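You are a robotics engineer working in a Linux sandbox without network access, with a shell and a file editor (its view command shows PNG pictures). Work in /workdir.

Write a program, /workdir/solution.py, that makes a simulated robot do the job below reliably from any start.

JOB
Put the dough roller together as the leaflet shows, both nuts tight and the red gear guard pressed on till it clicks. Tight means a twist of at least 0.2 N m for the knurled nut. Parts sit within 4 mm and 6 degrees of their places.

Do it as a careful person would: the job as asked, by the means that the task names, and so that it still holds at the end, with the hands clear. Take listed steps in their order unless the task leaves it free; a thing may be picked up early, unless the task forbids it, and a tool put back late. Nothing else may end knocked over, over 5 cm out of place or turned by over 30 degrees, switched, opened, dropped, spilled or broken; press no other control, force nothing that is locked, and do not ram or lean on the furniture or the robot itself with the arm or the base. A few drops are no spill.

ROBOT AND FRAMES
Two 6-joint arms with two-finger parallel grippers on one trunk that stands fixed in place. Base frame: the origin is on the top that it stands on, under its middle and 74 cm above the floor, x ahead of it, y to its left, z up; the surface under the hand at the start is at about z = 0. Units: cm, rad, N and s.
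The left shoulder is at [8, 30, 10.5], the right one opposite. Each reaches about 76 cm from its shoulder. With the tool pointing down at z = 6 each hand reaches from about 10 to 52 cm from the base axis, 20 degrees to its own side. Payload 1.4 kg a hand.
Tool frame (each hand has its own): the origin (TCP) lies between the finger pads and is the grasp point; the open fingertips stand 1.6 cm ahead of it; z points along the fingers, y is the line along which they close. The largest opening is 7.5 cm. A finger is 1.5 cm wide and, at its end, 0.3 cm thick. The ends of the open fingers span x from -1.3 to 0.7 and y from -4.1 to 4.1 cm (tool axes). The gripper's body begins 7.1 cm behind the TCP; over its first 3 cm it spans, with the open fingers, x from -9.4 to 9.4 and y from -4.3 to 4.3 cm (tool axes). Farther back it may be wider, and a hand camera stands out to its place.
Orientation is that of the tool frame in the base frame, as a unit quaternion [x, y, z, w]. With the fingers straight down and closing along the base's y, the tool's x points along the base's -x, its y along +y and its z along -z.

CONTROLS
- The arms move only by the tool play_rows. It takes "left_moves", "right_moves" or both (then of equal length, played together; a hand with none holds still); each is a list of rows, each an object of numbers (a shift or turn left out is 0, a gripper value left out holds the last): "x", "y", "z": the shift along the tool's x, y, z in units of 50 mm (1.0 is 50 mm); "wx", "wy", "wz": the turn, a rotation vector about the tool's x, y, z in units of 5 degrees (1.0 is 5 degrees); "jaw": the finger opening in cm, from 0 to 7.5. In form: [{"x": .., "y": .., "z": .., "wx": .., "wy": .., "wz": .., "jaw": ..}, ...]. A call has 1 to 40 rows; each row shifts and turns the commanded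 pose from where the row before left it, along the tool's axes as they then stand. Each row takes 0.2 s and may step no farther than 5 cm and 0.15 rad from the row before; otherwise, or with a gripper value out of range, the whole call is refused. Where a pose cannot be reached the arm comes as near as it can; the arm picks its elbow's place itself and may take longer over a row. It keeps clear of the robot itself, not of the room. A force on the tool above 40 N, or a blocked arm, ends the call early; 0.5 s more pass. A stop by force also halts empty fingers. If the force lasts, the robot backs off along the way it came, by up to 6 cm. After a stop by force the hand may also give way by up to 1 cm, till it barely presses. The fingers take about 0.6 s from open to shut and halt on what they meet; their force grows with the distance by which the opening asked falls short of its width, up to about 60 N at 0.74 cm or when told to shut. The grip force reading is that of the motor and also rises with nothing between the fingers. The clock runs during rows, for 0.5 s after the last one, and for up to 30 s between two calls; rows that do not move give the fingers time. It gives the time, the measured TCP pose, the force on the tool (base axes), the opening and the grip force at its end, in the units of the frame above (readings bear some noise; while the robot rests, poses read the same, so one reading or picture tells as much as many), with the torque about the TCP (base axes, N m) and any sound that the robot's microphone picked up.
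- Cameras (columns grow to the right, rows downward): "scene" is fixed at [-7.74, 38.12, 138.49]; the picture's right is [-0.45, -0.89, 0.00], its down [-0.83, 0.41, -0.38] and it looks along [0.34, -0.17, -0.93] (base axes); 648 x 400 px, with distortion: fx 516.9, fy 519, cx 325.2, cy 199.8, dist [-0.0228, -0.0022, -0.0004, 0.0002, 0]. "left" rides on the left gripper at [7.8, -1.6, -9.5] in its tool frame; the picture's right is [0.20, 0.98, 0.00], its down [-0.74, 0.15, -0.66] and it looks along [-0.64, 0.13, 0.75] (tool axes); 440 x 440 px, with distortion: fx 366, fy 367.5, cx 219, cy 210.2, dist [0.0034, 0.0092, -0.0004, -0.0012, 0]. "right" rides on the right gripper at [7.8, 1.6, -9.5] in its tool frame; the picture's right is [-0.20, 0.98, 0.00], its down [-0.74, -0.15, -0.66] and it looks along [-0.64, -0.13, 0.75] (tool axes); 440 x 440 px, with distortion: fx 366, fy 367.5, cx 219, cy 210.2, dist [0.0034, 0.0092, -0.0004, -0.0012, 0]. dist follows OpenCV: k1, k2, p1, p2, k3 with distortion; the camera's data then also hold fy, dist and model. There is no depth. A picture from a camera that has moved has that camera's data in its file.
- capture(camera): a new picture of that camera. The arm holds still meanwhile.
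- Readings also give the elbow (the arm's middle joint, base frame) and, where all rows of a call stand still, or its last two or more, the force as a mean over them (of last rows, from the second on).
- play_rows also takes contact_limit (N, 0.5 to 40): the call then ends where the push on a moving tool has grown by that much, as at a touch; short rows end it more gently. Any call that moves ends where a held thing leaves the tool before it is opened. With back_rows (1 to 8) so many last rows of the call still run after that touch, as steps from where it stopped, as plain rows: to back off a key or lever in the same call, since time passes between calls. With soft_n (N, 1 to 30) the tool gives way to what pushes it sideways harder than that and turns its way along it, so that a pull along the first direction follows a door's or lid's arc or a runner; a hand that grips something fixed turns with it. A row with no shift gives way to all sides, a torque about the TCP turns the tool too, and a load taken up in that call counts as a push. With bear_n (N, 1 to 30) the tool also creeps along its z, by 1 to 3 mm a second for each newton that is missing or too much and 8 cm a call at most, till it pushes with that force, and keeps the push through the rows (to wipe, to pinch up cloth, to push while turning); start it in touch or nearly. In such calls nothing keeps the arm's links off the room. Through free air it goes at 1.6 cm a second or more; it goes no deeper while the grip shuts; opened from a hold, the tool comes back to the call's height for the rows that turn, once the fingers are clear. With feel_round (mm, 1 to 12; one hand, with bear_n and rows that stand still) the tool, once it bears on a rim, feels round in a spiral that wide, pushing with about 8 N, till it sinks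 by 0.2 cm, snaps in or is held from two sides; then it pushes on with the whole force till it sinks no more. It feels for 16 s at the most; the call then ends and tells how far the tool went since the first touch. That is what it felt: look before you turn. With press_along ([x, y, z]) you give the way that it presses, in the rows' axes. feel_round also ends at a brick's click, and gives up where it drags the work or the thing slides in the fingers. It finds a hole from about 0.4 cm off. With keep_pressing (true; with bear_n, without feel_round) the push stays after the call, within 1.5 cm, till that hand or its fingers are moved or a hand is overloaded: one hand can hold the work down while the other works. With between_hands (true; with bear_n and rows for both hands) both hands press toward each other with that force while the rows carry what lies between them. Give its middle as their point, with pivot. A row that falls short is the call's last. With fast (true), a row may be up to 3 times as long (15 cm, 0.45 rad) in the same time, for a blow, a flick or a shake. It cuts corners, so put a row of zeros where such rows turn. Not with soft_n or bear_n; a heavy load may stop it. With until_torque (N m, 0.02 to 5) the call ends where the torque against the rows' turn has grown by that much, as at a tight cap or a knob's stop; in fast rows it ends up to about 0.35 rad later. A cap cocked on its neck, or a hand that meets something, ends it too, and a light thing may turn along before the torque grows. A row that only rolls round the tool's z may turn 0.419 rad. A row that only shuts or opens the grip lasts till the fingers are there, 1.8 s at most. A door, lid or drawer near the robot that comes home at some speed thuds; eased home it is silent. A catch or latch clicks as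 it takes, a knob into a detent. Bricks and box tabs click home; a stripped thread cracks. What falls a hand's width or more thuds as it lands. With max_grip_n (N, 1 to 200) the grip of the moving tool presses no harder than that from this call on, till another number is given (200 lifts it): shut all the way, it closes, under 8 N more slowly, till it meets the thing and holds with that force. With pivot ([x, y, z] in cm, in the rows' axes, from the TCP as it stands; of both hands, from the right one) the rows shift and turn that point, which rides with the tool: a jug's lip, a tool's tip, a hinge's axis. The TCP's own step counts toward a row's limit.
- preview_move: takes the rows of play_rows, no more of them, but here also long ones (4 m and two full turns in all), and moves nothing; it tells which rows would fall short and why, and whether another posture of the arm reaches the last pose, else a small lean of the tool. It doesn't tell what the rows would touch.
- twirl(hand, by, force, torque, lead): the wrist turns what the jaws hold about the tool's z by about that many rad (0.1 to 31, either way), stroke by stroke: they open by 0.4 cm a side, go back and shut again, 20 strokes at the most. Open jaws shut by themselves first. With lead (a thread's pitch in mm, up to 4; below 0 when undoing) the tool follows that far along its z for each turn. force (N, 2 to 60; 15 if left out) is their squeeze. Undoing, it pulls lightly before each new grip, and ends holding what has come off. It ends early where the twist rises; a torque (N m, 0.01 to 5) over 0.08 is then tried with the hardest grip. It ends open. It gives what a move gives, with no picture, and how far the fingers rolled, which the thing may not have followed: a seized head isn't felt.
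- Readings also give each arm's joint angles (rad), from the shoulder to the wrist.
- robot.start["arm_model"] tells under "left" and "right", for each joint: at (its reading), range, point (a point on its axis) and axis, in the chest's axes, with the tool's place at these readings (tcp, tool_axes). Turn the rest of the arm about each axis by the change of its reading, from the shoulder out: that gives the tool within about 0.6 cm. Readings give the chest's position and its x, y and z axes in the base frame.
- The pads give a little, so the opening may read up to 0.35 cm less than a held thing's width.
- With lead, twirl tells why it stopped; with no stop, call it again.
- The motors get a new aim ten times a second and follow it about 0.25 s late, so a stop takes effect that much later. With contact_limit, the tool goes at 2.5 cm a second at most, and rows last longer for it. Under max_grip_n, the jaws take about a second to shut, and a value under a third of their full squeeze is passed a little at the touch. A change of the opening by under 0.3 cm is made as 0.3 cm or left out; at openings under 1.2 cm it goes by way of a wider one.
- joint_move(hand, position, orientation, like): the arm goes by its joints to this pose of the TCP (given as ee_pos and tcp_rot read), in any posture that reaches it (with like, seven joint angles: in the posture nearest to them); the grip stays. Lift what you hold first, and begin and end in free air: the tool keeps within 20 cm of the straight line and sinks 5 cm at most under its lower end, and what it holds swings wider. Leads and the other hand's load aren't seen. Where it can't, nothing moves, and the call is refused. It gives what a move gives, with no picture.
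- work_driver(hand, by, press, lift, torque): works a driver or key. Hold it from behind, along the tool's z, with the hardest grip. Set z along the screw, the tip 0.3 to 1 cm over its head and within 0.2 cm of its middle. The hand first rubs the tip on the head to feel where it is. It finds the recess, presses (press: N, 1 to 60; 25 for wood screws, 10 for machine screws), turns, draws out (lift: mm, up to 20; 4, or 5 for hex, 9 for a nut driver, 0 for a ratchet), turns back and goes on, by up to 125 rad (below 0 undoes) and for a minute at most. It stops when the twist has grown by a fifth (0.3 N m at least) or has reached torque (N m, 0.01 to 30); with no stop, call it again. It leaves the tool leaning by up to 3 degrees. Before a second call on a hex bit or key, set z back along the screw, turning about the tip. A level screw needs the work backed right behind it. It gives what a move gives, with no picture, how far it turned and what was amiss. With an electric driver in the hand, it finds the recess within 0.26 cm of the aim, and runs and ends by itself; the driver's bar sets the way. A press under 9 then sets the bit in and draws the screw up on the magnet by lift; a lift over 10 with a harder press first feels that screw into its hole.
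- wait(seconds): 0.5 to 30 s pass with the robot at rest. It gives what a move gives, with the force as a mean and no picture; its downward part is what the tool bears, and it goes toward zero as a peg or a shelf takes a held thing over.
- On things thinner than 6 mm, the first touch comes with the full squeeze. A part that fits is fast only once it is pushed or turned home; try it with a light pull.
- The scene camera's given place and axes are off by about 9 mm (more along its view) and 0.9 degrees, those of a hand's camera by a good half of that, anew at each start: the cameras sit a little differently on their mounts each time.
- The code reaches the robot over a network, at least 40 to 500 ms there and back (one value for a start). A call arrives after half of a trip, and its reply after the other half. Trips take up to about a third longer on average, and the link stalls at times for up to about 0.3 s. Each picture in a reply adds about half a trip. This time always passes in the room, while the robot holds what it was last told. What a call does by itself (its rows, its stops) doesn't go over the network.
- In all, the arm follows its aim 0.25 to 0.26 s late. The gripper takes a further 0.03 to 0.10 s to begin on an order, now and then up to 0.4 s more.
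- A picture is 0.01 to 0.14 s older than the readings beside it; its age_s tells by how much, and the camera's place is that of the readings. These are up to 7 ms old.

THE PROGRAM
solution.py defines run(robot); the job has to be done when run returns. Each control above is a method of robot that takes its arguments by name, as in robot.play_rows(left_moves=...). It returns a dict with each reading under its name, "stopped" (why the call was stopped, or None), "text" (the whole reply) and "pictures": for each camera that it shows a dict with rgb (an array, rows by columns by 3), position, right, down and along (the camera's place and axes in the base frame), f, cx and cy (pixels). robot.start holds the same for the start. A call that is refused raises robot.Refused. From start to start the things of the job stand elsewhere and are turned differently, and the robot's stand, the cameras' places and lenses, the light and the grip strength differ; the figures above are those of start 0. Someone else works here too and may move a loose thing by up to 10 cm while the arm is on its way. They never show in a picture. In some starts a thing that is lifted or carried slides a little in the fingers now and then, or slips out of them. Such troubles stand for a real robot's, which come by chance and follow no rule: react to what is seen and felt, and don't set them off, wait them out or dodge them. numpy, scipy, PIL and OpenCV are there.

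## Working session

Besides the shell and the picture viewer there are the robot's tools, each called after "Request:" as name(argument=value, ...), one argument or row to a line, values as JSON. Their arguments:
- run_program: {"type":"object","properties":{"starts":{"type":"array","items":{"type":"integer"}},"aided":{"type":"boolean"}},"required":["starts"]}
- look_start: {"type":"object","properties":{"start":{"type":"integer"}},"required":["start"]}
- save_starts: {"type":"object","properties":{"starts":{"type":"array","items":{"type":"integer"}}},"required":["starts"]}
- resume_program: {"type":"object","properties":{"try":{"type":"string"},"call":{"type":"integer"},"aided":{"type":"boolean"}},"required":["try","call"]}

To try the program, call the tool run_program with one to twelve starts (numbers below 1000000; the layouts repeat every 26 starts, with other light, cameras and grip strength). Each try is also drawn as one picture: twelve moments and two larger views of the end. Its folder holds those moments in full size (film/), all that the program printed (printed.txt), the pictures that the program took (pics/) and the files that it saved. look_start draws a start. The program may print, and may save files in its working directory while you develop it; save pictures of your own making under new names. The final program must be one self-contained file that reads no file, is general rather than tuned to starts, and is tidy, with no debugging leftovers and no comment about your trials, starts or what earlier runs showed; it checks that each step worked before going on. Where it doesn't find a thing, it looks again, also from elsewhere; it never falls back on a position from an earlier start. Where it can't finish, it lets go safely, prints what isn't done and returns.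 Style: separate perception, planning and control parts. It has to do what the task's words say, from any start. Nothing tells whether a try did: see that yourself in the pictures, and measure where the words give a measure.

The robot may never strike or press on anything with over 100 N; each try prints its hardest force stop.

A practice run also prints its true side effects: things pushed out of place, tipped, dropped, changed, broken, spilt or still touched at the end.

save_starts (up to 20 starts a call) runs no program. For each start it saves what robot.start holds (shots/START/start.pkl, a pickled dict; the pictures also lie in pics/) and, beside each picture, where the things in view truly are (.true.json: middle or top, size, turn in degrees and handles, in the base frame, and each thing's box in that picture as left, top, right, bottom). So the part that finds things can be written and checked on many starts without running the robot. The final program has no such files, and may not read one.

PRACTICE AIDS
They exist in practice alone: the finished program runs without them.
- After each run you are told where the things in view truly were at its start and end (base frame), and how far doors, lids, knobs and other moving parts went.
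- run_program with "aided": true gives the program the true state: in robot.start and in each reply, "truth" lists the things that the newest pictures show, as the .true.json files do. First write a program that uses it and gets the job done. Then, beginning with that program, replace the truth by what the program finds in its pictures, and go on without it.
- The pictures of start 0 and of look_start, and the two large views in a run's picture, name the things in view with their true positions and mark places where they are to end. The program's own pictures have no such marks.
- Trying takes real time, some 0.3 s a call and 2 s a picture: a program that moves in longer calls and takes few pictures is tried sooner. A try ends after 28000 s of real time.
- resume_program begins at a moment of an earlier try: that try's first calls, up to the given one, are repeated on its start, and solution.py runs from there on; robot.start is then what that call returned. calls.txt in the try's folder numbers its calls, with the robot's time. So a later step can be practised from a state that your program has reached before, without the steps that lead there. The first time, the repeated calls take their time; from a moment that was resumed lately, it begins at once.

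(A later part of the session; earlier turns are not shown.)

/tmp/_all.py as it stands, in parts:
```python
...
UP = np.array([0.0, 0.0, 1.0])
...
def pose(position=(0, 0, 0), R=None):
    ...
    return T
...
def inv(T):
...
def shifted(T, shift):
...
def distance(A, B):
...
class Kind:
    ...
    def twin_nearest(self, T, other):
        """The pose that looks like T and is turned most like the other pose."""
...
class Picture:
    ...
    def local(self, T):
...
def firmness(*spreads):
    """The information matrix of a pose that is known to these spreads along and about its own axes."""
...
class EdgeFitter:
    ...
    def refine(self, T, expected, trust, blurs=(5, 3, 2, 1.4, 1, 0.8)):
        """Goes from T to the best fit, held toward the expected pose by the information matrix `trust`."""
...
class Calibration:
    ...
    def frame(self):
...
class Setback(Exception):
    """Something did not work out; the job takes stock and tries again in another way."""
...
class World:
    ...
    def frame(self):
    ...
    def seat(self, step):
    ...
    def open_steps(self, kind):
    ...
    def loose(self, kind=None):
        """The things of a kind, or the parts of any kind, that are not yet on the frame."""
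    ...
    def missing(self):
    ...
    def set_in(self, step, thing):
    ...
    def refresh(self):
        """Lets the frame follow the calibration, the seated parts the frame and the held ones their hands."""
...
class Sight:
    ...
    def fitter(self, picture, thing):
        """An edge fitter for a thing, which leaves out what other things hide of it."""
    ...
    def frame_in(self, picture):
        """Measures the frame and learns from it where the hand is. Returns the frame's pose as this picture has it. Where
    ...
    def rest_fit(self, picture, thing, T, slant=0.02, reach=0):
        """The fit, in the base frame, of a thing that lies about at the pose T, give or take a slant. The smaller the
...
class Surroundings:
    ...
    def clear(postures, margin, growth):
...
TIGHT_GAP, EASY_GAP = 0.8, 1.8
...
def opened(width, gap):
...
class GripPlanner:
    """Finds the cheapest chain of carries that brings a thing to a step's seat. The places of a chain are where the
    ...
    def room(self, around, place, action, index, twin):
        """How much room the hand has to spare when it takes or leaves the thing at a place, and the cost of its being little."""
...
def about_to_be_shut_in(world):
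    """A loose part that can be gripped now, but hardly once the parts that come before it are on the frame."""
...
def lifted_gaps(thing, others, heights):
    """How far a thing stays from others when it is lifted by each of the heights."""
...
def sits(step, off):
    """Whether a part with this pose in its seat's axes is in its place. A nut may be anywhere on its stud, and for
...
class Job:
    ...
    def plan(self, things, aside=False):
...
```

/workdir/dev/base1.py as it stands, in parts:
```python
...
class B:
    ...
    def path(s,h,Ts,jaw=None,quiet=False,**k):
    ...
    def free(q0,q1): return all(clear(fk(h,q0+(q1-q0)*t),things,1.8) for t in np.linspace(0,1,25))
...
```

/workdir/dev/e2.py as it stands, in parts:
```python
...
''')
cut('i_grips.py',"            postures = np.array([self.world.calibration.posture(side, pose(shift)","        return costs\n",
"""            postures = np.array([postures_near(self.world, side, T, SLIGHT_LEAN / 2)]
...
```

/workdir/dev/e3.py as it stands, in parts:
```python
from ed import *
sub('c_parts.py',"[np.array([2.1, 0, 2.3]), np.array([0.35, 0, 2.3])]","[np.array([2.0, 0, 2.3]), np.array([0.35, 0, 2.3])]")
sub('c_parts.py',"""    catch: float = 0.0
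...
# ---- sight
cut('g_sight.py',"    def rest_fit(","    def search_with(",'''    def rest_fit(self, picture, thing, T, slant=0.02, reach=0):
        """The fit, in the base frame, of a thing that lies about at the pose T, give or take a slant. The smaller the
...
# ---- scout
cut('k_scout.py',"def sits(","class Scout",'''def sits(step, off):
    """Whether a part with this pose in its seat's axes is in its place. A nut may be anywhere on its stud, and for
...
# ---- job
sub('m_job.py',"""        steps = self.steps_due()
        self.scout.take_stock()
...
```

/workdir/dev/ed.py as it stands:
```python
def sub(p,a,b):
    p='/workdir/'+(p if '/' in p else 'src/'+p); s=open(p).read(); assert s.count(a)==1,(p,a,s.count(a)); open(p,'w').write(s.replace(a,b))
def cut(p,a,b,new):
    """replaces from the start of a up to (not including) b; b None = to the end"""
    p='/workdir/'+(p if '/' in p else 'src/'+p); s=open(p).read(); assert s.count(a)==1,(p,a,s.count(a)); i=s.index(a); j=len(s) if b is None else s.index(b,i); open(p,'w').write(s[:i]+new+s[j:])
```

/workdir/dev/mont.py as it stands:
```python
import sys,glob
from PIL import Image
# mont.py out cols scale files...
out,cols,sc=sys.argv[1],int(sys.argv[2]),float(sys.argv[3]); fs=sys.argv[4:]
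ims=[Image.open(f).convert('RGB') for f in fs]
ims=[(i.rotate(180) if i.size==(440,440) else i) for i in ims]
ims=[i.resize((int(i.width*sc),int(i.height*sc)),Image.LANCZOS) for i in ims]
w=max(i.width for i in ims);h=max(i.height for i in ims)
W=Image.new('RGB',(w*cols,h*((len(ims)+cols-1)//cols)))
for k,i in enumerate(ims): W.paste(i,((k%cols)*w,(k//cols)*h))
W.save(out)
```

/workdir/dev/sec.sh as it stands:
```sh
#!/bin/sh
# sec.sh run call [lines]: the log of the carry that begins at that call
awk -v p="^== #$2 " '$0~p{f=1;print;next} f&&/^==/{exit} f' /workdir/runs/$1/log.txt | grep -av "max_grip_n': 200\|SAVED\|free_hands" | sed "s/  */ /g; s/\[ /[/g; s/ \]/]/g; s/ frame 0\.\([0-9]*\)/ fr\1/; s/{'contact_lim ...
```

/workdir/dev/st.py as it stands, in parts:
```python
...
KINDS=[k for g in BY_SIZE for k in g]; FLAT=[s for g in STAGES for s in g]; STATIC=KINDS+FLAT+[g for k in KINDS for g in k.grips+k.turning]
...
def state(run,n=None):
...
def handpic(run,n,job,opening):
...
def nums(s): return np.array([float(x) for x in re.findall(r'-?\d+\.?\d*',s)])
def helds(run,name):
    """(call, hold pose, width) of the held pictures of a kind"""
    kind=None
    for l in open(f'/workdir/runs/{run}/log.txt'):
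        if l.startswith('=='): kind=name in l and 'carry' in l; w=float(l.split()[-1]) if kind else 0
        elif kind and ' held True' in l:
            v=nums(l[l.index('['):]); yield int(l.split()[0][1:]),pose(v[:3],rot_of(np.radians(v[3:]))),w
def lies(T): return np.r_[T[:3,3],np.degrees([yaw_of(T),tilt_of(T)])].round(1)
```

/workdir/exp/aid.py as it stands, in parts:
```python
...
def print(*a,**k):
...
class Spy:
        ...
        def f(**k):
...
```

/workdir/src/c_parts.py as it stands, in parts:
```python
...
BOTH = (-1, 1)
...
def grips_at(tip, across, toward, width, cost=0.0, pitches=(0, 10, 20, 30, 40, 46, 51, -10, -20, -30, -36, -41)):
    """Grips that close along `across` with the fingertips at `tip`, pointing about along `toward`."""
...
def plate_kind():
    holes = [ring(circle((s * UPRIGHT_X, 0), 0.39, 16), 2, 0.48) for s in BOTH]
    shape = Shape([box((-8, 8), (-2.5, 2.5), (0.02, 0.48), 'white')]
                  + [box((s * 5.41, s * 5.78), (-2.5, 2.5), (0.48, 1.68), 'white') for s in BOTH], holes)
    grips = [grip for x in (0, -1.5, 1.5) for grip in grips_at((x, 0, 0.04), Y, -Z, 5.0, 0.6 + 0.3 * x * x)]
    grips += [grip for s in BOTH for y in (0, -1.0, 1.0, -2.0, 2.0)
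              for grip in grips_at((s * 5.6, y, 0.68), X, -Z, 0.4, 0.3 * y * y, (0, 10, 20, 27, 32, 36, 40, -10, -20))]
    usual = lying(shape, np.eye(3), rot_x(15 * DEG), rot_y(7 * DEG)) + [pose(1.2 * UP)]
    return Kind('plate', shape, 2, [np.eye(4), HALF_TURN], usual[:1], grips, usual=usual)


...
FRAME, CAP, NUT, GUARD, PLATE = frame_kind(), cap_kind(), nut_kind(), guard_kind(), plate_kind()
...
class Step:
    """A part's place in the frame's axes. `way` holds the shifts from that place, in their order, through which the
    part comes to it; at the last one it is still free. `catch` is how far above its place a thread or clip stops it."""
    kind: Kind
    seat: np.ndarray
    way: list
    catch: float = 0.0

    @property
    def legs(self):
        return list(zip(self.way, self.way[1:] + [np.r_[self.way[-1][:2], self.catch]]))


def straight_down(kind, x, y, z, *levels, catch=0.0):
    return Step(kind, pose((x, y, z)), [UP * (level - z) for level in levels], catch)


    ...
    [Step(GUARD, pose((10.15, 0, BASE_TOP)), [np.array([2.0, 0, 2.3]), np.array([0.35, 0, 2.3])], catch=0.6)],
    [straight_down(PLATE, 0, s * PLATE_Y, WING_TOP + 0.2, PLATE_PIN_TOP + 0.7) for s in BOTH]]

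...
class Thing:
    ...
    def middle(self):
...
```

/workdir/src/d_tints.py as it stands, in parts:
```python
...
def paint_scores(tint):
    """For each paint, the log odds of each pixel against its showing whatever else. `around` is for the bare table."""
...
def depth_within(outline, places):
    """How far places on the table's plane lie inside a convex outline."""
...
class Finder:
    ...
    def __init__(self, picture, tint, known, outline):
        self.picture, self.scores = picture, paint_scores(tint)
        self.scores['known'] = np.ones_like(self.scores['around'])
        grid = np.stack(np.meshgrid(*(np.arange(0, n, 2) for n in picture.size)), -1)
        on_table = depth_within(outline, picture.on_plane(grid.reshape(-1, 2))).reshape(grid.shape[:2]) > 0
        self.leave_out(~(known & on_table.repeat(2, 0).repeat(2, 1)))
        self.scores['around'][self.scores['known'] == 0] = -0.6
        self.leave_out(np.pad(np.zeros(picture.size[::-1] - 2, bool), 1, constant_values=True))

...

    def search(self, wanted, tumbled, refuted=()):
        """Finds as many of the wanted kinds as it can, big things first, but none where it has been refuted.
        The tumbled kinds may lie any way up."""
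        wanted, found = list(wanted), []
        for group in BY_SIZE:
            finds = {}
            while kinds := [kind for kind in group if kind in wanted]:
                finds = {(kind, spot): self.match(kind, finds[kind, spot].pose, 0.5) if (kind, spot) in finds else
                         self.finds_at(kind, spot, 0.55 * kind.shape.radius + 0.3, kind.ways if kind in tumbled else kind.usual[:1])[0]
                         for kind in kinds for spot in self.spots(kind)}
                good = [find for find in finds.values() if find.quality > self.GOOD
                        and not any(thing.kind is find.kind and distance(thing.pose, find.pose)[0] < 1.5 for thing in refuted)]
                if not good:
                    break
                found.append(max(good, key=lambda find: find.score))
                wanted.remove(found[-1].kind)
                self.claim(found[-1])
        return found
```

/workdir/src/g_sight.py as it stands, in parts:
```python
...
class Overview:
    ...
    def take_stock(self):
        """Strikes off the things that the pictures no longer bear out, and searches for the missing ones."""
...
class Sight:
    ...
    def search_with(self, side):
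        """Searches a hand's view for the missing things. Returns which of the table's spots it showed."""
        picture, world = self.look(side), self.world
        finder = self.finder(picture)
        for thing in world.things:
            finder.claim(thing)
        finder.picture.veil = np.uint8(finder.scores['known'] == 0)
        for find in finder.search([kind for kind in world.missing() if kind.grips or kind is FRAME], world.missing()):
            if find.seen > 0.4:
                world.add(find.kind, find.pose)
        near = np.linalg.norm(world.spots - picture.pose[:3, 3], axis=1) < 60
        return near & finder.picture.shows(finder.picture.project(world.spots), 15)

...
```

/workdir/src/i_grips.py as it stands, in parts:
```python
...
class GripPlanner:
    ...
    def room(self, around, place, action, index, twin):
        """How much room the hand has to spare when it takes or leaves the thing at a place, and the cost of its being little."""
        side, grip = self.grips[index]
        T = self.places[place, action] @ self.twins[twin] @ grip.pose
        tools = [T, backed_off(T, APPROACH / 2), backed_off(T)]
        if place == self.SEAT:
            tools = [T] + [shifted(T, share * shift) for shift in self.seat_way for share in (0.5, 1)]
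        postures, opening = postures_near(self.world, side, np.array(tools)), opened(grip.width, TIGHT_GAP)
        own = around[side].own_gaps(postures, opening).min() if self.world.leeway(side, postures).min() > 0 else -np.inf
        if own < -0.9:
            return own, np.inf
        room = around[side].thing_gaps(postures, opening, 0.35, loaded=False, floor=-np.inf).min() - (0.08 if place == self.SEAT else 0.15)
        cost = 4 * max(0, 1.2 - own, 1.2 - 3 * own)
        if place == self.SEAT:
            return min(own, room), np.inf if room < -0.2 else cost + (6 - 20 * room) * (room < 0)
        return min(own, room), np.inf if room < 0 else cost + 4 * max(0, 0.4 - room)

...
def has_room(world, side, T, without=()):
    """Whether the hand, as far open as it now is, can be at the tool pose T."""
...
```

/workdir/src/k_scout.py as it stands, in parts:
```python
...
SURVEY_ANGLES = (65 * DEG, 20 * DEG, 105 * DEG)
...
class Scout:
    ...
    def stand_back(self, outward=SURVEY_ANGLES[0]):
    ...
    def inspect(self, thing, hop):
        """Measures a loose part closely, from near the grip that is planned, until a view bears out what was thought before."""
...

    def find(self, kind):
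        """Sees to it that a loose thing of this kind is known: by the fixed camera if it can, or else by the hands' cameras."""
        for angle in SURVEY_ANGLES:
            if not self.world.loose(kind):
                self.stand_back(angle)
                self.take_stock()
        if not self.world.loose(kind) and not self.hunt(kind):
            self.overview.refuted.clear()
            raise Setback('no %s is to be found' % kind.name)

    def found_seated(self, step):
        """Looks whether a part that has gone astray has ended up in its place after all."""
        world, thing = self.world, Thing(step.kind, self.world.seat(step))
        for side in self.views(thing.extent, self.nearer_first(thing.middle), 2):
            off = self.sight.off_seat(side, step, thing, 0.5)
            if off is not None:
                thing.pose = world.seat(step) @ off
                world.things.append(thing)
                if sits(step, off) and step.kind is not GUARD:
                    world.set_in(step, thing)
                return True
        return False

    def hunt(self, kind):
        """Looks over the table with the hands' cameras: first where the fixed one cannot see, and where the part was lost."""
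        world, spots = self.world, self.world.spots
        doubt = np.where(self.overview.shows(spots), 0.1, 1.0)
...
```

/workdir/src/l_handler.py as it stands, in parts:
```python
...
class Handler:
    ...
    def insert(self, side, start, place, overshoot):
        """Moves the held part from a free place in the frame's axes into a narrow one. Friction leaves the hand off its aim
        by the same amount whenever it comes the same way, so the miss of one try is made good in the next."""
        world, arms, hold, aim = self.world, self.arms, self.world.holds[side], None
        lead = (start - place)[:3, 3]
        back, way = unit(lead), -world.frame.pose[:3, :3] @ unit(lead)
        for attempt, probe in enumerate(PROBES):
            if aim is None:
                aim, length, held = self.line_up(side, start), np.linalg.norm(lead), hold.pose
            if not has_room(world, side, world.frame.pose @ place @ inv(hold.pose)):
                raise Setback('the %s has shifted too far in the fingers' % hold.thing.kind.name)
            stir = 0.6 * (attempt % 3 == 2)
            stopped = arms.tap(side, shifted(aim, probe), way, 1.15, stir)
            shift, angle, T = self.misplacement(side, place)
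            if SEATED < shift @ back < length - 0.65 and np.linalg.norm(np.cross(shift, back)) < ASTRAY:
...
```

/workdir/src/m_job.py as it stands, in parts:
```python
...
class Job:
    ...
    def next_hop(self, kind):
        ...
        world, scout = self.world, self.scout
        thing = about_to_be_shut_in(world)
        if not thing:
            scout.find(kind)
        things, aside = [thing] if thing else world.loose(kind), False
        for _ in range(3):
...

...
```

```bash
cd /workdir/dev && cp -r ../src ../old/src_035 && cat > _e.py <<'E'
from ed import *
sub('d_tints.py',"""        self.picture, self.scores = picture, paint_scores(tint)
""","""        self.picture, self.scores, self.outline = picture, paint_scores(tint), outline
""")
sub('d_tints.py','''    def search(self, wanted, tumbled, refuted=()):
        """Finds as many of the wanted kinds as it can, big things first, but none where it has been refuted.
        The tumbled kinds may lie any way up."""
''','''    def is_likely(self, find, refuted):
        """A part is not believed at the table's edge or where it has been refuted, and less readily the more often it has."""
        misses = [distance(thing.pose, find.pose)[0] for thing in refuted if thing.kind is find.kind]
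        on_table = not find.kind.grips or depth_within(self.outline, find.pose[:3, 3]) > 1.5
        return on_table and min(misses, default=np.inf) > 1.5 and find.quality > self.GOOD + 0.4 * min(len(misses), 2)

    def search(self, wanted, tumbled, refuted=()):
        """Finds as many of the wanted kinds as it can, big things first. The tumbled kinds may lie any way up."""
''')
sub('d_tints.py','''                good = [find for find in finds.values() if find.quality > self.GOOD
                        and not any(thing.kind is find.kind and distance(thing.pose, find.pose)[0] < 1.5 for thing in refuted)]
''','''                good = [find for find in finds.values() if self.is_likely(find, refuted)]
''')
sub('g_sight.py',"if kind.grips or kind is FRAME], world.missing()):","if kind.grips or kind is FRAME], world.missing(),\n                                  self.overview.refuted):")
cut('k_scout.py','    def find(self, kind):','    def found_seated','''    def find(self, kind):
        """Sees to it that a loose thing of this kind is known: by the fixed camera if it can, or else by the hands' cameras.
        Returns None, or a plate that has to go first because the thing may lie under it."""
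        for angle in SURVEY_ANGLES:
            if not self.world.loose(kind):
                self.stand_back(angle)
                self.take_stock()
        if self.world.loose(kind):
            return None
        cover = self.cover_of(kind)
        if not cover and not self.hunt(kind):
            self.overview.refuted.clear()
            raise Setback('no %s is to be found' % kind.name)
        return cover

    def cover_of(self, kind):
        """A plate that lies off the table although nothing is known to bear it. After a hunt in vain, any that lies off it.
        A part that has gone astray is hunted for first."""
        world, hunted = self.world, bool(self.searched[kind])
        for plate in world.loose(PLATE) if kind.grips and (hunted or kind not in world.strayed) else ():
            self.inspect(plate, None)
            if plate.middle[2] > 1.25 and (hunted or lifted_gaps(plate, world.things, [0])[0] > 0.6):
                return plate
        return None

''')
sub('m_job.py','''        thing = about_to_be_shut_in(world)
        if not thing:
            scout.find(kind)
''','''        thing = about_to_be_shut_in(world) or scout.find(kind)
''')
sub('c_parts.py','''    grips += [grip for s in BOTH for y in (0, -1.0, 1.0, -2.0, 2.0)
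              for grip in grips_at((s * 5.6, y, 0.68), X, -Z, 0.4, 0.3 * y * y, (0, 10, 20, 27, 32, 36, 40, -10, -20))]
''','''    grips += [grip for s in BOTH for y in (0, -1.0, 1.0, -2.0, 2.0)
              for grip in grips_at((s * 5.6, y, 0.68), X, -Z, 0.4, 0.3 * y * y, (0, 10, 20, 27, 32, 36, 40, -10, -20))]
    grips += [grip for s in BOTH for y in (-2.3, 2.3) for grip in grips_at((s * 5.6, y, 0.68), X, -Z, 0.4, 2.0, (34, 37, 40, 43))]
''')
E
python _e.py; grep -n "strayed" ../src/*.py | cut -c1-150
```

```text
../src/f_world.py:27:    `slack` how far those that are not yet fast stand above their seats, `strayed` where a part of a kind was lost,
../src/f_world.py:32:        self.things, self.seated, self.slack, self.strayed = [], {}, {}, {}
../src/f_world.py:93:        self.strayed[thing.kind] = thing.middle
../src/f_world.py:99:        self.strayed[thing.kind] = thing.middle
../src/g_sight.py:70:        for find in finder.search(world.missing(), world.strayed, self.refuted):
../src/g_sight.py:187:        return (thing.kind is PLATE or thing.kind in self.world.strayed) and props.gaps(apply(thing.pose, part_skin(thing.kind, 
../src/g_sight.py:203:        finds = finder.finds_at(kind, finder.picture.project(thing.middle), 2.5, kind.ways if kind in self.world.strayed else ki
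../src/k_scout.py:134:        for plate in world.loose(PLATE) if kind.grips and (hunted or kind not in world.strayed) else ():
../src/k_scout.py:157:        if kind in world.strayed:
../src/k_scout.py:158:            near_frame = world.frame and np.linalg.norm((world.strayed[kind] - world.frame.middle)[:2]) < 14
../src/k_scout.py:161:            doubt *= 1 + 20 * np.exp(-np.linalg.norm((spots - world.strayed[kind])[:, :2], axis=1) / 8)
../src/l_handler.py:86:        self.world.strayed[thing.kind] = thing.middle
```

```bash
cd /workdir/dev && cat > _e.py <<'E'
from ed import *
cut('k_scout.py','    def find(self, kind):','    def found_seated','''    def find(self, kind):
        """Sees to it that a loose thing of this kind is known: by the fixed camera if it can, or else by the hands' cameras.
        Returns None or, if it is nowhere to be seen, a plate under which it may lie."""
        world = self.world
        for angle in SURVEY_ANGLES:
            if not world.loose(kind):
                self.stand_back(angle)
                self.take_stock()
        if world.loose(kind) or self.hunt(kind):
            return None
        self.overview.refuted.clear()
        for plate in world.loose(PLATE):
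            self.inspect(plate, None)
        raised = [plate for plate in world.loose(PLATE) if plate.middle[2] > 1.2 and kind.grips]
        if not raised:
            raise Setback('no %s is to be found' % kind.name)
        return max(raised, key=lambda plate: lifted_gaps(plate, world.things, [0])[0])

''')
E
python _e.py; cat > _t.py <<'E'
from st import *
job=state('035_start83'); w=job.world
print([ (t.kind.name,lies(t.pose)) for t in w.loose()], w.open_steps(PLATE)[0].seat[:3,3])
t=time.time(); hop=job.plan(w.loose(PLATE)); print(time.time()-t)
print(hop.side,hop.cost,hop.final,lies(hop.start),lies(hop.goal),hop.grip.pose[:3,3])
p=GripPlanner(w,w.loose(PLATE)[0],w.open_steps(PLATE)[0])
for i,k in zip(*np.nonzero(np.isfinite(p.costs[1,1]))):
    r=p.room(p.now,1,1,i,k)
    if r[0]>-0.5: print(p.grips[i][0],p.grips[i][1].pose[:3,3],round(np.degrees(np.arccos(-p.grips[i][1].pose[2,2]))),k,round(p.costs[1,1,i,k],1),np.round(r,2))
E
python _t.py
```

```text
[('plate', array([ 50.3, -18.1,   0.7, 106.4,  17.1]))] [ 0.   -6.61  7.59]
10.396547555923462
right 26.968001717587075 False [ 50.3 -18.1   0.7 -73.6  17.1] [36.   4.  -0.  49.4  0. ] [-5.6   -0.629  2.427]
left [-5.6    0.141  2.377] 36 1 4.7 [-0.46   inf]
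left [-5.6    0.045  2.341] 40 1 1.3 [-0.48   inf]
left [-5.6    1.141  2.377] 36 1 5.9 [-0.24   inf]
left [-5.6    1.045  2.341] 40 1 2.0 [-0.35   inf]
left [ 5.6   -0.141  2.377] 36 0 4.7 [-0.46   inf]
left [ 5.6   -0.045  2.341] 40 0 1.3 [-0.48   inf]
left [ 5.6   -1.141  2.377] 36 0 5.9 [-0.24   inf]
left [ 5.6   -1.045  2.341] 40 0 2.0 [-0.35   inf]
left [-5.6    1.417  2.369] 37 1 5.9 [-0.14  8.72]
left [-5.6    1.345  2.341] 40 1 2.7 [-0.18  9.64]
left [-5.6    1.277  2.309] 43 1 1.3 [-0.45   inf]
left [ 5.6   -1.417  2.369] 37 0 5.9 [-0.14  8.72]
left [ 5.6   -1.345  2.341] 40 0 2.7 [-0.18  9.64]
left [ 5.6   -1.277  2.309] 43 0 1.3 [-0.45   inf]
```

```bash
cd /workdir/dev && cat > _e.py <<'E'
from ed import *
sub('c_parts.py','''    part comes to it; at the last one it is still free. `catch` is how far above its place a thread or clip stops it."""
    kind: Kind
    seat: np.ndarray
    way: list
    catch: float = 0.0
''','''    part comes to it; at the last one it is still free. `catch` is how far above its place a thread or clip stops it,
    and `glides` how far above it the part may be let go, to slide home by itself."""
    kind: Kind
    seat: np.ndarray
    way: list
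    catch: float = 0.0
    glides: float = 0.0
''')
sub('c_parts.py','''def straight_down(kind, x, y, z, *levels, catch=0.0):
    return Step(kind, pose((x, y, z)), [UP * (level - z) for level in levels], catch)
''','''def straight_down(kind, x, y, z, *levels, **more):
    return Step(kind, pose((x, y, z)), [UP * (level - z) for level in levels], **more)
''')
sub('c_parts.py',"PLATE_PIN_TOP + 0.7) for s in BOTH]]","PLATE_PIN_TOP + 0.7, glides=0.25) for s in BOTH]]")
sub('i_grips.py',"tools = [T] + [shifted(T, share * shift)","tools = [shifted(T, UP * self.step.glides)] + [shifted(T, share * shift)")
sub('l_handler.py',"if not has_room(world, side, world.frame.pose @ place @ inv(hold.pose)):","if not has_room(world, side, world.frame.pose @ shifted(place, 0.25 * back) @ inv(hold.pose)):")
E
python _e.py; python _t.py; cd ..; dev/sec.sh 035_start47 141 30;  dev/sec.sh 035_start47 159 30; grep -a -B12 "fell short" runs/035_start47/log.txt | cut -c1-250
```

```text
[('plate', array([ 50.3, -18.1,   0.7, 106.4,  17.1]))] [ 0.   -6.61  7.59]
8.539733171463013
right 24.92098600029334 False [ 50.3 -18.1   0.7 -73.6  17.1] [36.   4.  -0.  49.4  0. ] [-5.6   -0.629  2.427]
left [-5.6    0.141  2.377] 36 1 4.7 [-0.45   inf]
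left [-5.6    1.141  2.377] 36 1 5.9 [-0.13  8.59]
left [-5.6    1.045  2.341] 40 1 2.0 [-0.21   inf]
left [ 5.6   -0.141  2.377] 36 0 4.7 [-0.45   inf]
left [ 5.6   -1.141  2.377] 36 0 5.9 [-0.13  8.59]
left [ 5.6   -1.045  2.341] 40 0 2.0 [-0.21   inf]
left [-5.6    1.417  2.369] 37 1 5.9 [-0.03  6.65]
left [-5.6    1.345  2.341] 40 1 2.7 [-0.08  7.59]
left [-5.6    1.277  2.309] 43 1 1.3 [-0.34   inf]
left [ 5.6   -1.417  2.369] 37 0 5.9 [-0.03  6.65]
left [ 5.6   -1.345  2.341] 40 0 2.7 [-0.08  7.59]
left [ 5.6   -1.277  2.309] 43 0 1.3 [-0.34   inf]
== #141 t312 carry tall bearing right cost 8.9 stop from [14.5 -35.4 -0. -173.8 0.4] to [26. -32. -0. -147.2 0.] grip [0. 0.4 3.4 122. -122. 10.7] 2.4
 #144 thing tall bearing True 0.68/568 [12.7 -34.9 0. -173.6 1.5]
 #145 r {} [14.89, -33.99, 6.75] F [1.0, -0.4, 0.1] M [-0.02, -0.02, -0.01] o 3.72 {'right hand out of reach, approached as far as the arm can': "row 3 (row 3: the arm wo
 #147 thing tall bearing True 0.65/558 [12.6 -34.9 0. -173.9 1.5]
 #148 r {} [14.71, -33.92, 6.66] F [1.5, -0.7, 0.2] M [-0.02, 0.04, -0.02] o 3.22 {'right hand out of reach, approached as far as the arm can': "row 1 (row 1: the arm wou
 #148 settle miss [1.01 -0.22 0.2] () [1.5 -0.7 0.2]
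 #149 r lim12 [14.71, -33.92, 6.66] F [0.3, 0.4, -0.2] M [-0.01, 0.01, -0.02] o 3.22 {'right hand out of reach, approached as far as the arm can': "row 1 (row 1: the arm 
 #150 r lim12 [14.62, -33.93, 6.59] F [0.1, -0.6, 0.8] M [0.03, 0.04, 0.01] o 3.22 {'right hand out of reach, approached as far as the arm can': "row 1 (row 1: the arm wo
 #150 settle miss [0.99 -0.23 3.03] (12,) [0.1 -0.6 0.8]
Setback: the fingers do not get round the tall bearing
 #155 recognise tall bearing True 0.45/578 [14.6 -35.6 -0. 6.2 0.7] UNLIKE
 #157 recognise tall bearing False 0.24/579 UNFACED [14.6 -35.6 -0. 6.2 0.7] 
 #159 recognise tall bearing True 0.54/574 [14.3 -36. 0.1 6.5 1.] 
== #159 t354 carry tall bearing right cost 8.3 stop from [14.3 -36. 0.1 6.5 1.] to [14. -12. -0. 95. 0.] grip [0. -0.4 3.4 -122. -122. -10.7] 2.4
 #162 thing tall bearing True 0.66/613 [12.6 -34.9 0. 6.3 1.5]
 #163 r {} [14.73, -34.56, 6.75] F [1.1, 0.2, 0.2] M [-0.02, 0.0, 0.01] o 4.24 {'right hand out of reach, approached as far as the arm can': "row 3 (row 3: the arm would 
 #165 thing tall bearing True 0.65/586 [12.6 -34.9 0. 6.1 1.5]
 #166 r {} [14.5, -34.3, 6.67] F [0.0, 0.0, 0.3] M [0.0, -0.01, -0.01] o 3.22 {'right hand out of reach, approached as far as the arm can': "row 1 (row 1: the arm would m
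 #166 settle miss [0.79 -0.62 0.22] () [0. 0. 0.3]
 #167 r lim12 [14.5, -34.3, 6.67] F [-0.3, 1.1, -0.1] M [0.0, -0.02, -0.05] o 3.22 {'right hand out of reach, approached as far as the arm can': "row 1 (row 1: the arm wo
 #168 r lim12 [14.49, -34.3, 6.67] F [0.1, 0.3, 0.1] M [-0.01, -0.03, -0.01] o 3.22 {'right hand out of reach, approached as far as the arm can': "row 1 (row 1: the arm w
 #168 settle miss [0.85 -0.61 3.12] (12,) [0.1 0.3 0.1]
Setback: the fingers do not get round the tall bearing
 #173 recognise tall bearing True 0.54/576 [14.4 -35.5 0.1 6.2 0.8] 
  #312 recognise cap False 0.06/350 UNFACED [ 29.9  64.8  -0.  160.    0. ] 
  #314 recognise cap False 0.05/350 UNFACED [ 29.9  64.8  -0.  160.    0. ] 
  #314 - cap [ 29.9  64.8  -0.  160.    0. ]
Setback: the cap is not where it was
  #314 free_hands False
SAVED 316 t716 cpu 149
  #318 + cap [ -6.4 -36.7   0.9   0.   90. ]
  #320 l {}  [-10.92, -20.97, 7.69] F [-1.0, -1.3, 0.0] M [0.02, 0.01, -0.01] o 7.46 {'left hand out of reach, approached as far as the arm can': "row 5 (row 5: the arm would meet the robot's body; short by 0.9 cm and 0.017 rad)"}
  #321 l {}  [-10.88, -21.04, 7.56] F [0.5, 2.0, -0.7] M [0.03, 0.01, 0.02] o 7.46 {'left hand out of reach, approached as far as the arm can': "row 1 (row 1: the arm would meet the robot's body; short by 0.7 cm and 0.035 rad)"}
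  #322 l {}  [-10.88, -21.04, 7.57] F [0.6, 0.6, -0.6] M [0.01, -0.03, 0.0] o 7.46 {'left hand out of reach, approached as far as the arm can': "row 1 (row 1: the arm would meet the robot's body; short by 0.8 cm and 0.035 rad)"}
  #323 l {}  [-10.88, -21.04, 7.57] F [0.5, 0.3, 0.7] M [-0.03, -0.02, 0.03] o 7.46 {'left hand out of reach, approached as far as the arm can': "row 1 (row 1: the arm would meet the robot's body; short by 0.8 cm and 0.035 rad)"}
  #324 l {}  [-10.88, -21.04, 7.57] F [0.4, 1.7, -1.0] M [-0.03, 0.0, -0.04] o 7.46 {'left hand out of reach, approached as far as the arm can': "row 1 (row 1: the arm would meet the robot's body; short by 0.7 cm and 0.035 rad)"}
Setback: the left arm fell short
```

```bash
cd /workdir && dev/sec.sh 035_start52 153 40; echo; dev/sec.sh 035_start76 201 40
```

```text
== #153 t345 carry handwheel roll left cost 2.8 final from [52.8 42.9 4.5 -77.2 14.9] to [25.8 17.3 10.3 5.9 0.] grip [0.1 0. 0.6 0. 180. 0.] 4.0
 #155 thing handwheel roll True 0.58/503 [52.8 42.7 4.5 -77.7 14.8]
 #160 felt miss [-0.9 -0.59 -1.83] [-4.5 0.1 -6.]
 #161 held True 0.55/399 [0.43 -0. 0.41 -0.05 -179.74 0.]
 off z13.1 [1.01 0.13 0.26] 3.5deg fr76/296 F [1.1 0.1 -4.2]
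 off z13.1 [0.13 -0.04 -0.05] 1.0deg fr76/302 F [-2.6 0.1 -6.1]
 #166 tap 
 off z10.3 [0.03 0.2 1.8] 0.3deg fr77/304 F [0. -0.3 -3.7]
 #168 felt miss [0.09 0.03 0.6] [2.8 -0.5 1.1]
 off z10.3 [0.06 0.11 0.14] 0.6deg fr74/327 F [2.8 -0.5 1.1]
 #172 frame l 0.70/398 [25.7 17.4 -0.1 5.9 0.3]
 #172 thing handwheel roll True 0.66/370 [25.5 17.4 10.8 6.5 1.9]
 off_seat [-0.3 0.01 0.55 -0. 1.62 0.67]
Setback: the handwheel roll does not sit in its place
 #177 frame l 0.64/685 [25.8 17. 0.1 5.8 0.2]
 #179 frame l 0.62/599 [25.9 17. 0.2 6. 0.2]
 #182 recognise handwheel roll True 0.67/808 [26. 17.3 10.2 6.2 0.4] 

== #201 t437 carry handwheel roll left cost 2.9 final from [54.1 22. 4.3 -103. 14.9] to [22.4 4.8 10.3 58. 15.] grip [0.1 0. 0.6 0. 180. 0.] 4.0
 #203 thing handwheel roll True 0.61/489 [54. 21.5 4.6 -103.9 14.8]
 #208 felt miss [-1.08 -0.04 -2.24] [0.6 -0.4 -5.9]
 #209 held True 0.60/404 [0.38 -0.01 0.46 -0.24 -179.36 0.]
 #212 held True 0.59/386 [0.39 0. 0.55 0.09 179.59 -0.]
 off z13.1 [0.07 0.26 0.73] 2.0deg fr76/289 F [-0.5 -0.2 -5.1]
 off z13.1 [0.07 -0.11 0.28] 0.5deg fr73/260 F [-1.5 2.1 -7.3]
 #215 tap 
 off z10.3 [0.02 -0.08 1.89] 0.2deg fr75/268 F [2.2 -1.8 -2.4]
 #217 l lim8 r6 touch [22.4, 5.65, 10.38] F [0.3, 0.3, 0.8] M [0.15, -0.08, -0.03] o 3.93 
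 #218 felt miss [0.07 -0.06 0.54] [0.9 0.6 6.1]
 off z10.3 [-0.1 -0.09 0.09] 0.2deg fr74/278 F [0.9 0.6 6.1]
 #222 frame l 0.65/378 [22.3 4.9 0. 58.2 0.2]
 #222 thing handwheel roll True 0.49/366 [21.5 4.1 11.7 57.2 2.6]
 off_seat [-1.11 0.31 1.44 0. 2.6 -0.92]
Setback: the handwheel roll does not sit in its place
 #227 frame l 0.62/541 [22.3 4.9 -0.2 58.2 0.3]
 #229 frame l 0.63/527 [22.4 4.8 -0.1 58.2 0.1]
 #229 - handwheel roll [21.5 4. 11.7 57.1 2.6]
Setback: the handwheel roll is not where it was
```

```bash
cd /workdir && python dev/mont.py /tmp/m.png 3 0.5 runs/035_start52/ov/172.jpg runs/035_start76/ov/222.jpg runs/035_start52/ov/182.jpg; grep -a -A14 "#229 - handwheel" runs/035_start76/log.txt | cut -c1-150; dev/sec.sh 035_start52 182 30
```

```text
  #229 - handwheel roll [21.5  4.  11.7 57.1  2.6]
Setback: the handwheel roll is not where it was
  #229 free_hands False
SAVED 231 t504 cpu 109
== #239 hunt handwheel roll
  #242 + handwheel roll [  30.6    2.2    4.6 -121.6    0. ]
  #244 recognise handwheel roll False 0.33/385 UNFACED [  30.6    2.2    4.6 -121.6    0. ] 
  #246 recognise handwheel roll False 0.39/398 UNFACED [  30.6    2.2    4.6 -121.6    0. ] 
  #246 - handwheel roll [  30.6    2.2    4.6 -121.6    0. ]
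Setback: the handwheel roll is not where it was
  #246 free_hands False
SAVED 248 t557 cpu 129
== #256 hunt handwheel roll
  #259 frame r 0.56/1245 [22.3  4.8  0.1 58.   0.4]
  #259 thing handwheel roll True 0.58/771 [22.6  4.8 10.2 57.9  0.4]
== #182 t409 carry handwheel roll left cost 4.2 final from [26. 17.3 10.2 6.2 0.4] to [25.8 17. 10.3 5.9 0.] grip [-1.4 0. 0.7 0. 170. 0.] 4.0
 #185 thing handwheel roll True 0.68/504 [25.9 17.4 10.4 6.1 0.2]
 #189 felt miss [-0.24 0.2 -0.79] [-1.9 1.6 -7.3]
 #190 held True 0.61/440 [-1.04 -0.01 0.93 0.2 -169.83 -0.02]
 off z13.1 [-0.14 -0.23 1.29] 0.6deg fr73/310 F [-0.7 1.3 -6.6]
 off z13.1 [-0.07 -0.11 -0.03] 0.6deg fr72/387 F [-0.6 -0.6 -3.4]
 #195 tap 
 off z10.3 [0.1 0.11 1.84] 0.4deg fr73/394 F [0.7 0. -3.3]
 #197 l lim8 r6 touch [24.61, 15.89, 11.42] F [0.8, 0.5, -0.7] M [0.0, 0.17, 0.0] o 3.94 
 #198 felt miss [0.07 0.01 0.56] [0.9 0.2 5.3]
 #199 held True 0.70/374 [-1.05 -0. 0.94 0.25 -169.25 -0.02]
 off z10.3 [0.14 0.12 0.13] 0.5deg fr65/429 F [0.9 0.2 5.3]
 #202 frame l 0.68/427 [25.9 17.3 -0.1 5.9 0.]
 #202 thing handwheel roll True 0.70/483 [26. 17.5 10.4 6.1 0.3]
 off_seat [0.14 0.12 0.17 0. 0.3 0.16]
 #205 recognise cap True 0.78/350 [28.9 -0.4 0. 77.5 1.8] 
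```

View /tmp/m.png

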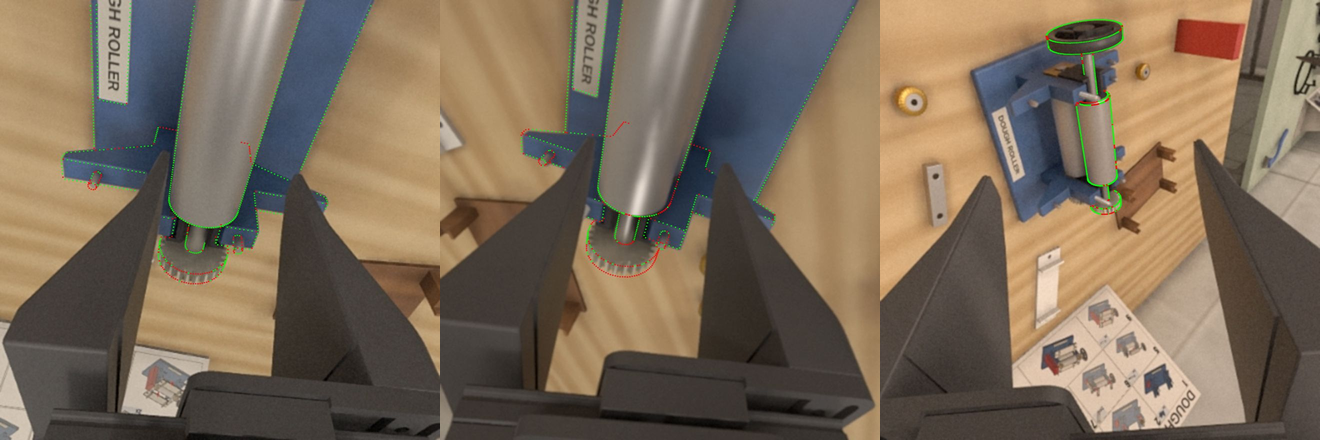

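```bash
cd /workdir && sed -n '/^def viewpoint/,/^def /p' src/h_space.py; sed -n '/^class Surroundings/,/^def find_path/p' src/h_space.py; sed -n '/^class EdgeFitter/,$p' src/d_edges.py | sed -n '1,140p'
```

```text
def viewpoint(world, side, mount, points, ranges, used, near):
    """A free posture in which the hand's camera has some points well in view, away from the postures used before
    and close to the one called near; or None."""
    random, tries, target = world.dice(len(used)), 600, points.mean(0)
    bearing = np.arctan2(*(target - shoulder(side))[1::-1])
    R = (turns(2, bearing + random.uniform(-0.6, 0.6, tries)) @ DOWN @ turns(1, -random.uniform(-0.15, 0.9, tries))
         @ turns(2, random.uniform(-1.9, 1.9, tries)))
    tools = np.tile(np.eye(4), (tries, 1, 1))
    seen = apply(mount, random.uniform(*ranges, (tries, 1)) * unit(np.array([0, -0.22, 1])))
    tools[:, :3, :3], tools[:, :3, 3] = R, target - np.einsum('nij,nj->ni', R, seen)
    postures, cameras = world.calibration.posture(side, tools), tools @ mount
    fine = (world.leeway(side, postures) > 0.1) & (cameras[:, 2, 2] < -0.55)
    for other in used:
        fine &= travel_between(postures, other) > 14
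    if not fine.any():
        return None
    postures, cameras = postures[fine], cameras[fine]
    local, inner = placed(points, np.linalg.inv(cameras)), (points + target) / 2
    lines = inner[:, None] + np.linspace(0.08, 0.5, 14)[:, None] * (cameras[:, None, None, :3, 3] - inner[:, None])
    hidden = Space([thing.bulk for thing in world.things if np.linalg.norm(thing.middle - target) > 0.5]).gaps(lines) < 0
    hidden |= (np.abs(local[..., :2] / local[..., 2:] + [0, 0.04]) > [0.54, 0.47]).any(-1)
    hidden |= fingers(FULL_OPENING).hides(mount[:3, 3], apply(mount, local.reshape(-1, 3))).reshape(hidden.shape)
    around = Surroundings(world, side, alone=True)
    best_first = postures[np.argsort(travel_between(postures, near) + 120 * hidden.mean(1))]
    return next((q for q in best_first if around.gaps(q[None], FULL_OPENING)[0] >= Space.FAR - 0.1), None)
class Surroundings:
    """How far one arm, with what it holds, stays from the table, the things there and to come, and the rest of the robot.
    With `alone`, the other arm is taken to be out of the way."""

    def __init__(self, world, side, without=(), alone=False, to_come=()):
        self.world, self.side, self.hold = world, side, world.holds[side]
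        self.other = None if alone else world.postures[other_side(side)]
        self.space = Space([thing.bulk for thing in (*world.things, *to_come) if thing not in without and not world.is_held(thing)])

    def own_gaps(self, postures, opening):
        """How far the hand and wrist stay from the zones that the robot keeps clear."""
        tools, joints = chain(self.side, postures)
        balls = hand_balls(self.side, round(opening, 1))
        ahead = turns(2, -SIDES[self.side] * postures[:, 0]) @ turns(1, postures[:, 1:4].sum(1) - np.pi) @ [6.5, 0, 0]
        points = np.hstack([placed(balls[:, :3], tools), joints[:, 2:], (joints[:, 3] + ahead)[:, None]])
        return (body_gaps(points, self.side, postures, self.other) - np.r_[balls[:, 3], 3.3, 3.55, 3.7]).min(-1)

    def gaps(self, postures, opening, *options, **named):
        return np.minimum(self.own_gaps(postures, opening), self.thing_gaps(postures, opening, *options, **named))

    def thing_gaps(self, postures, opening, spacing=0.9, loaded=True, floor=0.0):
        tools, joints = self.world.calibration.true_tool(self.side, postures), chain(self.side, postures)[1]
        hand, gaps = placed(hand_skin(self.side, round(opening, 1), spacing), tools), []
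        if self.hold and loaded:
            part = placed(part_skin(self.hold.thing.kind, spacing), tools @ self.hold.pose)
            hand = np.hstack([hand, part])
            gaps.append(body_gaps(part[:, ::5], self.side, postures, self.other).min(-1) + 0.5)
        shares = np.array([0.7, 1, 1.2, 1.4, 1.6, 1.8, 2, 2.5, 3])
        link = np.minimum(shares.astype(int), 2)
        axis = joints[:, link] + (shares - link)[:, None] * (joints[:, link + 1] - joints[:, link])
        arm = (axis[:, :, None] + 4.0 * SPHERE).reshape(len(postures), -1, 3)
        return np.min(gaps + [self.space.gaps(hand), self.space.gaps(arm), hand[..., 2].min(-1) - floor], 0)


LEANS = np.r_[np.arange(0, 6, 0.5), np.arange(6, 62, 2)] * DEG
LEAST_LEEWAY, SLIGHT_LEAN = 0.02, 3.5 * DEG


def leant(side, poses, about, angles):
    """Tool poses leant outward, away from the arm's shoulder, about a point each."""
    leans = Rotation.from_rotvec(unit(np.cross(about - shoulder(side), UP)) * np.reshape(angles, (-1, 1))).as_matrix()
    result = np.tile(np.eye(4), (len(leans), 1, 1))
    result[:, :3, :3], result[:, :3, 3] = leans @ poses[..., :3, :3], about + (leans @ (poses[..., :3, 3] - about)[..., None])[..., 0]
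    return result


def eased(world, side, T, about=None, leans=LEANS):
    """The posture for the tool pose T, leant about a point by as little as lets the arm reach it; or None."""
    postures = world.calibration.posture(side, leant(side, T, T[:3, 3] if about is None else about, leans))
    within = np.flatnonzero(world.leeway(side, postures) > LEAST_LEEWAY)
    return postures[within[0]] if len(within) else None


def postures_near(world, side, poses, lean=SLIGHT_LEAN):
    """The postures for tool poses; where the arm does not quite reach one, for that pose with a slight lean."""
    postures = world.calibration.posture(side, poses)
    short = world.leeway(side, postures) <= LEAST_LEEWAY
    if lean and short.any():
        postures[short] = world.calibration.posture(side, leant(side, poses[short], poses[short, :3, 3], lean))
    return postures


LEVERS = np.array([45.0, 45.0, 35.0, 24.0, 18.0, 11.0])


def travel_between(a, b):
    """About how far the hand's parts move between two postures."""
    return np.linalg.norm((a - b) * LEVERS, axis=-1)


def find_path(world, side, goal, opening):
class EdgeFitter:
    """Finds the pose of a shape, in the camera's axes, at which its edges lie on those of a picture."""

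    def __init__(self, picture, shape, screens=(), keep=None):
        self.picture, self.shape, self.screens, self.keep = picture, shape, screens, keep

    def in_view(self, T):
        index = self.shape.seen_from(inv(T)[:3, 3])
        points = apply(T, self.shape.points[index])
        index = index[(points[:, 2] > 2) & self.picture.shows(self.picture.pixels(points))]
        for screen, place in self.screens:
            local = inv(place)
            index = index[~screen.hides(local[:3, 3], apply(local @ T, self.shape.points[index]), 0.1)]
        return self.keep(self, T, index) if self.keep else index

    def layout(self, T, index):
        """The pixels of the edge points, and the directions across their edges."""
        points = apply(T, self.shape.points[index])
        pixels = self.picture.pixels(points)
        along = unit(self.picture.pixels(points + 0.01 * self.shape.tangents[index] @ T[:3, :3].T) - pixels)
        return pixels, along[:, ::-1] * [-1, 1]

    def offsets(self, pixels, across, blur):
        """For each edge point, how far off the picture's edge lies, and how sure that is."""
        picture, reach = self.picture, max(2.5, 2.5 * blur)
        steps = np.arange(-reach, reach + 0.01, 0.5 if blur < 3 else 1.0)
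        probes = pixels[:, None] + steps[None, :, None] * across[:, None]
        gx, gy = sampled(picture.slope_x, probes), sampled(picture.slope_y, probes)
        nx, ny = across[:, None, :1], across[:, None, 1:]
        slope, skew = np.linalg.norm(gx * nx + gy * ny, axis=-1), np.linalg.norm(gy * nx - gx * ny, axis=-1)
        point, k = np.nonzero((slope[:, 1:-1] > slope[:, :-2]) & (slope[:, 1:-1] >= slope[:, 2:]))
        before, peak, after = slope[point, k], slope[point, k + 1], slope[point, k + 2]
        at = steps[k + 1] + (steps[1] - steps[0]) * (before - after) / np.minimum(2 * (before - 2 * peak + after), -1e-6)
        found = pixels[point] + at[:, None] * across[point]
        weight = saturated(np.maximum(0, peak - 2 * skew[point, k + 1]) / sampled(picture.grain, probes)[point, k + 1])
        weight *= np.exp(-0.5 * (at / blur) ** 2) * picture.shows(found)
        if blur <= 2 and len(point):
            rival = cKDTree(pixels).query(found)[1]
            nearest = np.abs(((found - pixels[rival]) * across[rival]).sum(1))
            weight *= np.exp(-2 * np.maximum(0, np.abs(at) - nearest) ** 2)
        total = np.bincount(point, weight, len(pixels))
        return np.bincount(point, weight * at, len(pixels)) / (total + 1e-9), total / (total + 0.15)

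    def jacobian(self, T, index, across):
        points = apply(T, self.shape.points[index])
        scaled = across * self.picture.focal / points[:, 2:]
        shift = np.c_[scaled, -(scaled * points[:, :2]).sum(1) / points[:, 2]] @ T[:3, :3]
        return np.c_[shift, np.cross(self.shape.points[index], shift)]

    def slide(self, T, reach):
        """T, turned about the camera so that the edges as a whole shift to their best place within reach."""
        index = self.in_view(T)
        if len(index) < 10:
            return T
        pixels, across = self.layout(T, index)
        bins = np.round(np.arctan2(across[:, 1], across[:, 0]) / np.pi * 8).astype(int) % 8
        score = np.zeros((2 * reach + 1, 2 * reach + 1), np.float32)
        padded = [np.pad(edges, reach) for edges in self.picture.edge_maps]
        for (column, row), k in zip(np.round(pixels).astype(int), bins):
            score += padded[k][row:row + 2 * reach + 1, column:column + 2 * reach + 1]
        shift = np.array(np.unravel_index(score.argmax(), score.shape)[::-1]) - reach
        before, after = unit(self.picture.rays([pixels.mean(0), pixels.mean(0) + shift]))
        return pose(R=rot_of(np.cross(before, after))) @ T

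    def refine(self, T, expected, trust, blurs=(5, 3, 2, 1.4, 1, 0.8)):
        """Goes from T to the best fit, held toward the expected pose by the information matrix `trust`."""
        fit = Fit(T)
        for blur in blurs:
            index = self.in_view(T)
            if len(index) < 10:
                return Fit(T)
            for _ in range(3):
                pixels, across = self.layout(T, index)
                offset, sure = self.offsets(pixels, across, blur)
                J = self.jacobian(T, index, across)
                weighted = J * (sure / blur ** 2 / 4)[:, None]
                information = weighted.T @ J
                T = nudged(T, np.linalg.solve(information + trust, weighted.T @ offset + trust @ step_to(T, expected)))
            fit = Fit(T, sure.mean(), len(index), information)
        return fit


def finger_outline(fitter, T, index):
    """Of the fingers' edge points, those on the outline of their front part."""
    pixels, across = fitter.layout(T, index)
    eye, free = inv(T)[:3, 3], np.zeros(len(index), bool)
    for s in (-1, 1):
        free |= fitter.shape.cast(eye, fitter.picture.rays(pixels + s * across) @ T[:3, :3])[1] < 0
    return index[free & (pixels[:, 1] < 345) & (fitter.shape.points[index, 2] > -4.6)]


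MOUNT_TRUST = firmness(0.3, 0.3, 0.6, 0.006, 0.006, 0.006)


def finger_fit(picture, given, opening):
    """The tool's pose in the axes of its own camera, from the fingers in a picture."""
    fitter = EdgeFitter(picture, fingers(round(opening, 2)), keep=finger_outline)
    weak = carried(MOUNT_TRUST, inv(given)) / 4
    return fitter.refine(fitter.slide(inv(given), 22), inv(given), weak, (8, 5, 3, 2, 1.4, 1, 0.8))


def find_mount(given, fits):
    """The camera's true pose on the tool, from its given pose and several finger fits."""
    total, pull = MOUNT_TRUST.copy(), np.zeros(6)
    for fit in fits:
        if fit.support > 0.6:
            information = carried(fit.information, inv(fit.pose))
            total += information
            pull += (information + MOUNT_TRUST / 4) @ step_to(given, inv(fit.pose))
    return nudged(given, np.linalg.solve(total, pull))
```

```bash
cd /workdir/dev && cat > _t.py <<'E'
from st import *
import glob
for run in sorted(os.path.basename(d) for d in glob.glob('/workdir/runs/035_*')):
    L=open(f'/workdir/runs/{run}/log.txt').read().split('\n')
    for i,l in enumerate(L):
        if l.startswith('== ') : head=l
        if 'off_seat' in l and 'carry' in head and 'nut' not in head:
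            n=int(L[i-1].split()[0][1:]); job=state(run,n); w=job.world; S=job.sight
            kind=next(k for k in KINDS if ' carry '+k.name in head); goal=nums(head[head.index(' to '):head.index(' grip')])
            step=min(w.open_steps(kind),key=lambda s:np.linalg.norm(w.seat(s)[:3,3]-goal[:3]))
            thing=min(w.loose(kind),key=lambda t:np.linalg.norm(t.pose[:3,3]-nums(head[head.index(' from '):])[:3])) if w.loose(kind) else None
            if thing is None: continue
            p=handpic(run,n,job,opened(float(head.split()[-1]),TIGHT_GAP)); w.postures[p.side]=p.q; w.set_in(step,thing); w.refresh()
            seat=S.frame_in(p)@step.seat; thing.pose=seat
            free=S.rest_fit(p,thing,seat); f=S.fitter(p,thing); T=p.local(seat)
            out=[]
            for dz in (0,0.7,1.4):
                T=p.local(shifted(seat,UP*dz)); out.append(f.refine(T,T,firmness(.12,.12,.03,.004,.004,.004),(2,1.4,1,0.8)).support)
            print(run[4:],n,kind.name[:8],'free %.2f'%free.support,(inv(seat)@free.pose)[:3,3].round(2),sits(step,inv(seat)@kind.twin_nearest(free.pose,seat)),'firm',np.round(out,2))
E
python _t.py 2>&1 | awk '{print}' > /tmp/o.txt; grep -c . /tmp/o.txt; grep "False" /tmp/o.txt; grep -v False /tmp/o.txt | awk 'NR%3==0'
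```

```text
5
  File "/workdir/dev/_t.py", line 10, in <module>
```

```bash
cd /workdir/dev && cat /tmp/o.txt; python _t.py 2>&1 | tail -5
```

```text
start43 52 short be free 0.00 [ 0. -0.  0.] True firm [0. 0. 0.]
Traceback (most recent call last):
  File "/workdir/dev/_t.py", line 10, in <module>
    step=min(w.open_steps(kind),key=lambda s:np.linalg.norm(w.seat(s)[:3,3]-goal[:3]))
ValueError: min() iterable argument is empty
start43 52 short be free 0.00 [ 0. -0.  0.] True firm [0. 0. 0.]
Traceback (most recent call last):
  File "/workdir/dev/_t.py", line 10, in <module>
    step=min(w.open_steps(kind),key=lambda s:np.linalg.norm(w.seat(s)[:3,3]-goal[:3]))
ValueError: min() iterable argument is empty
```

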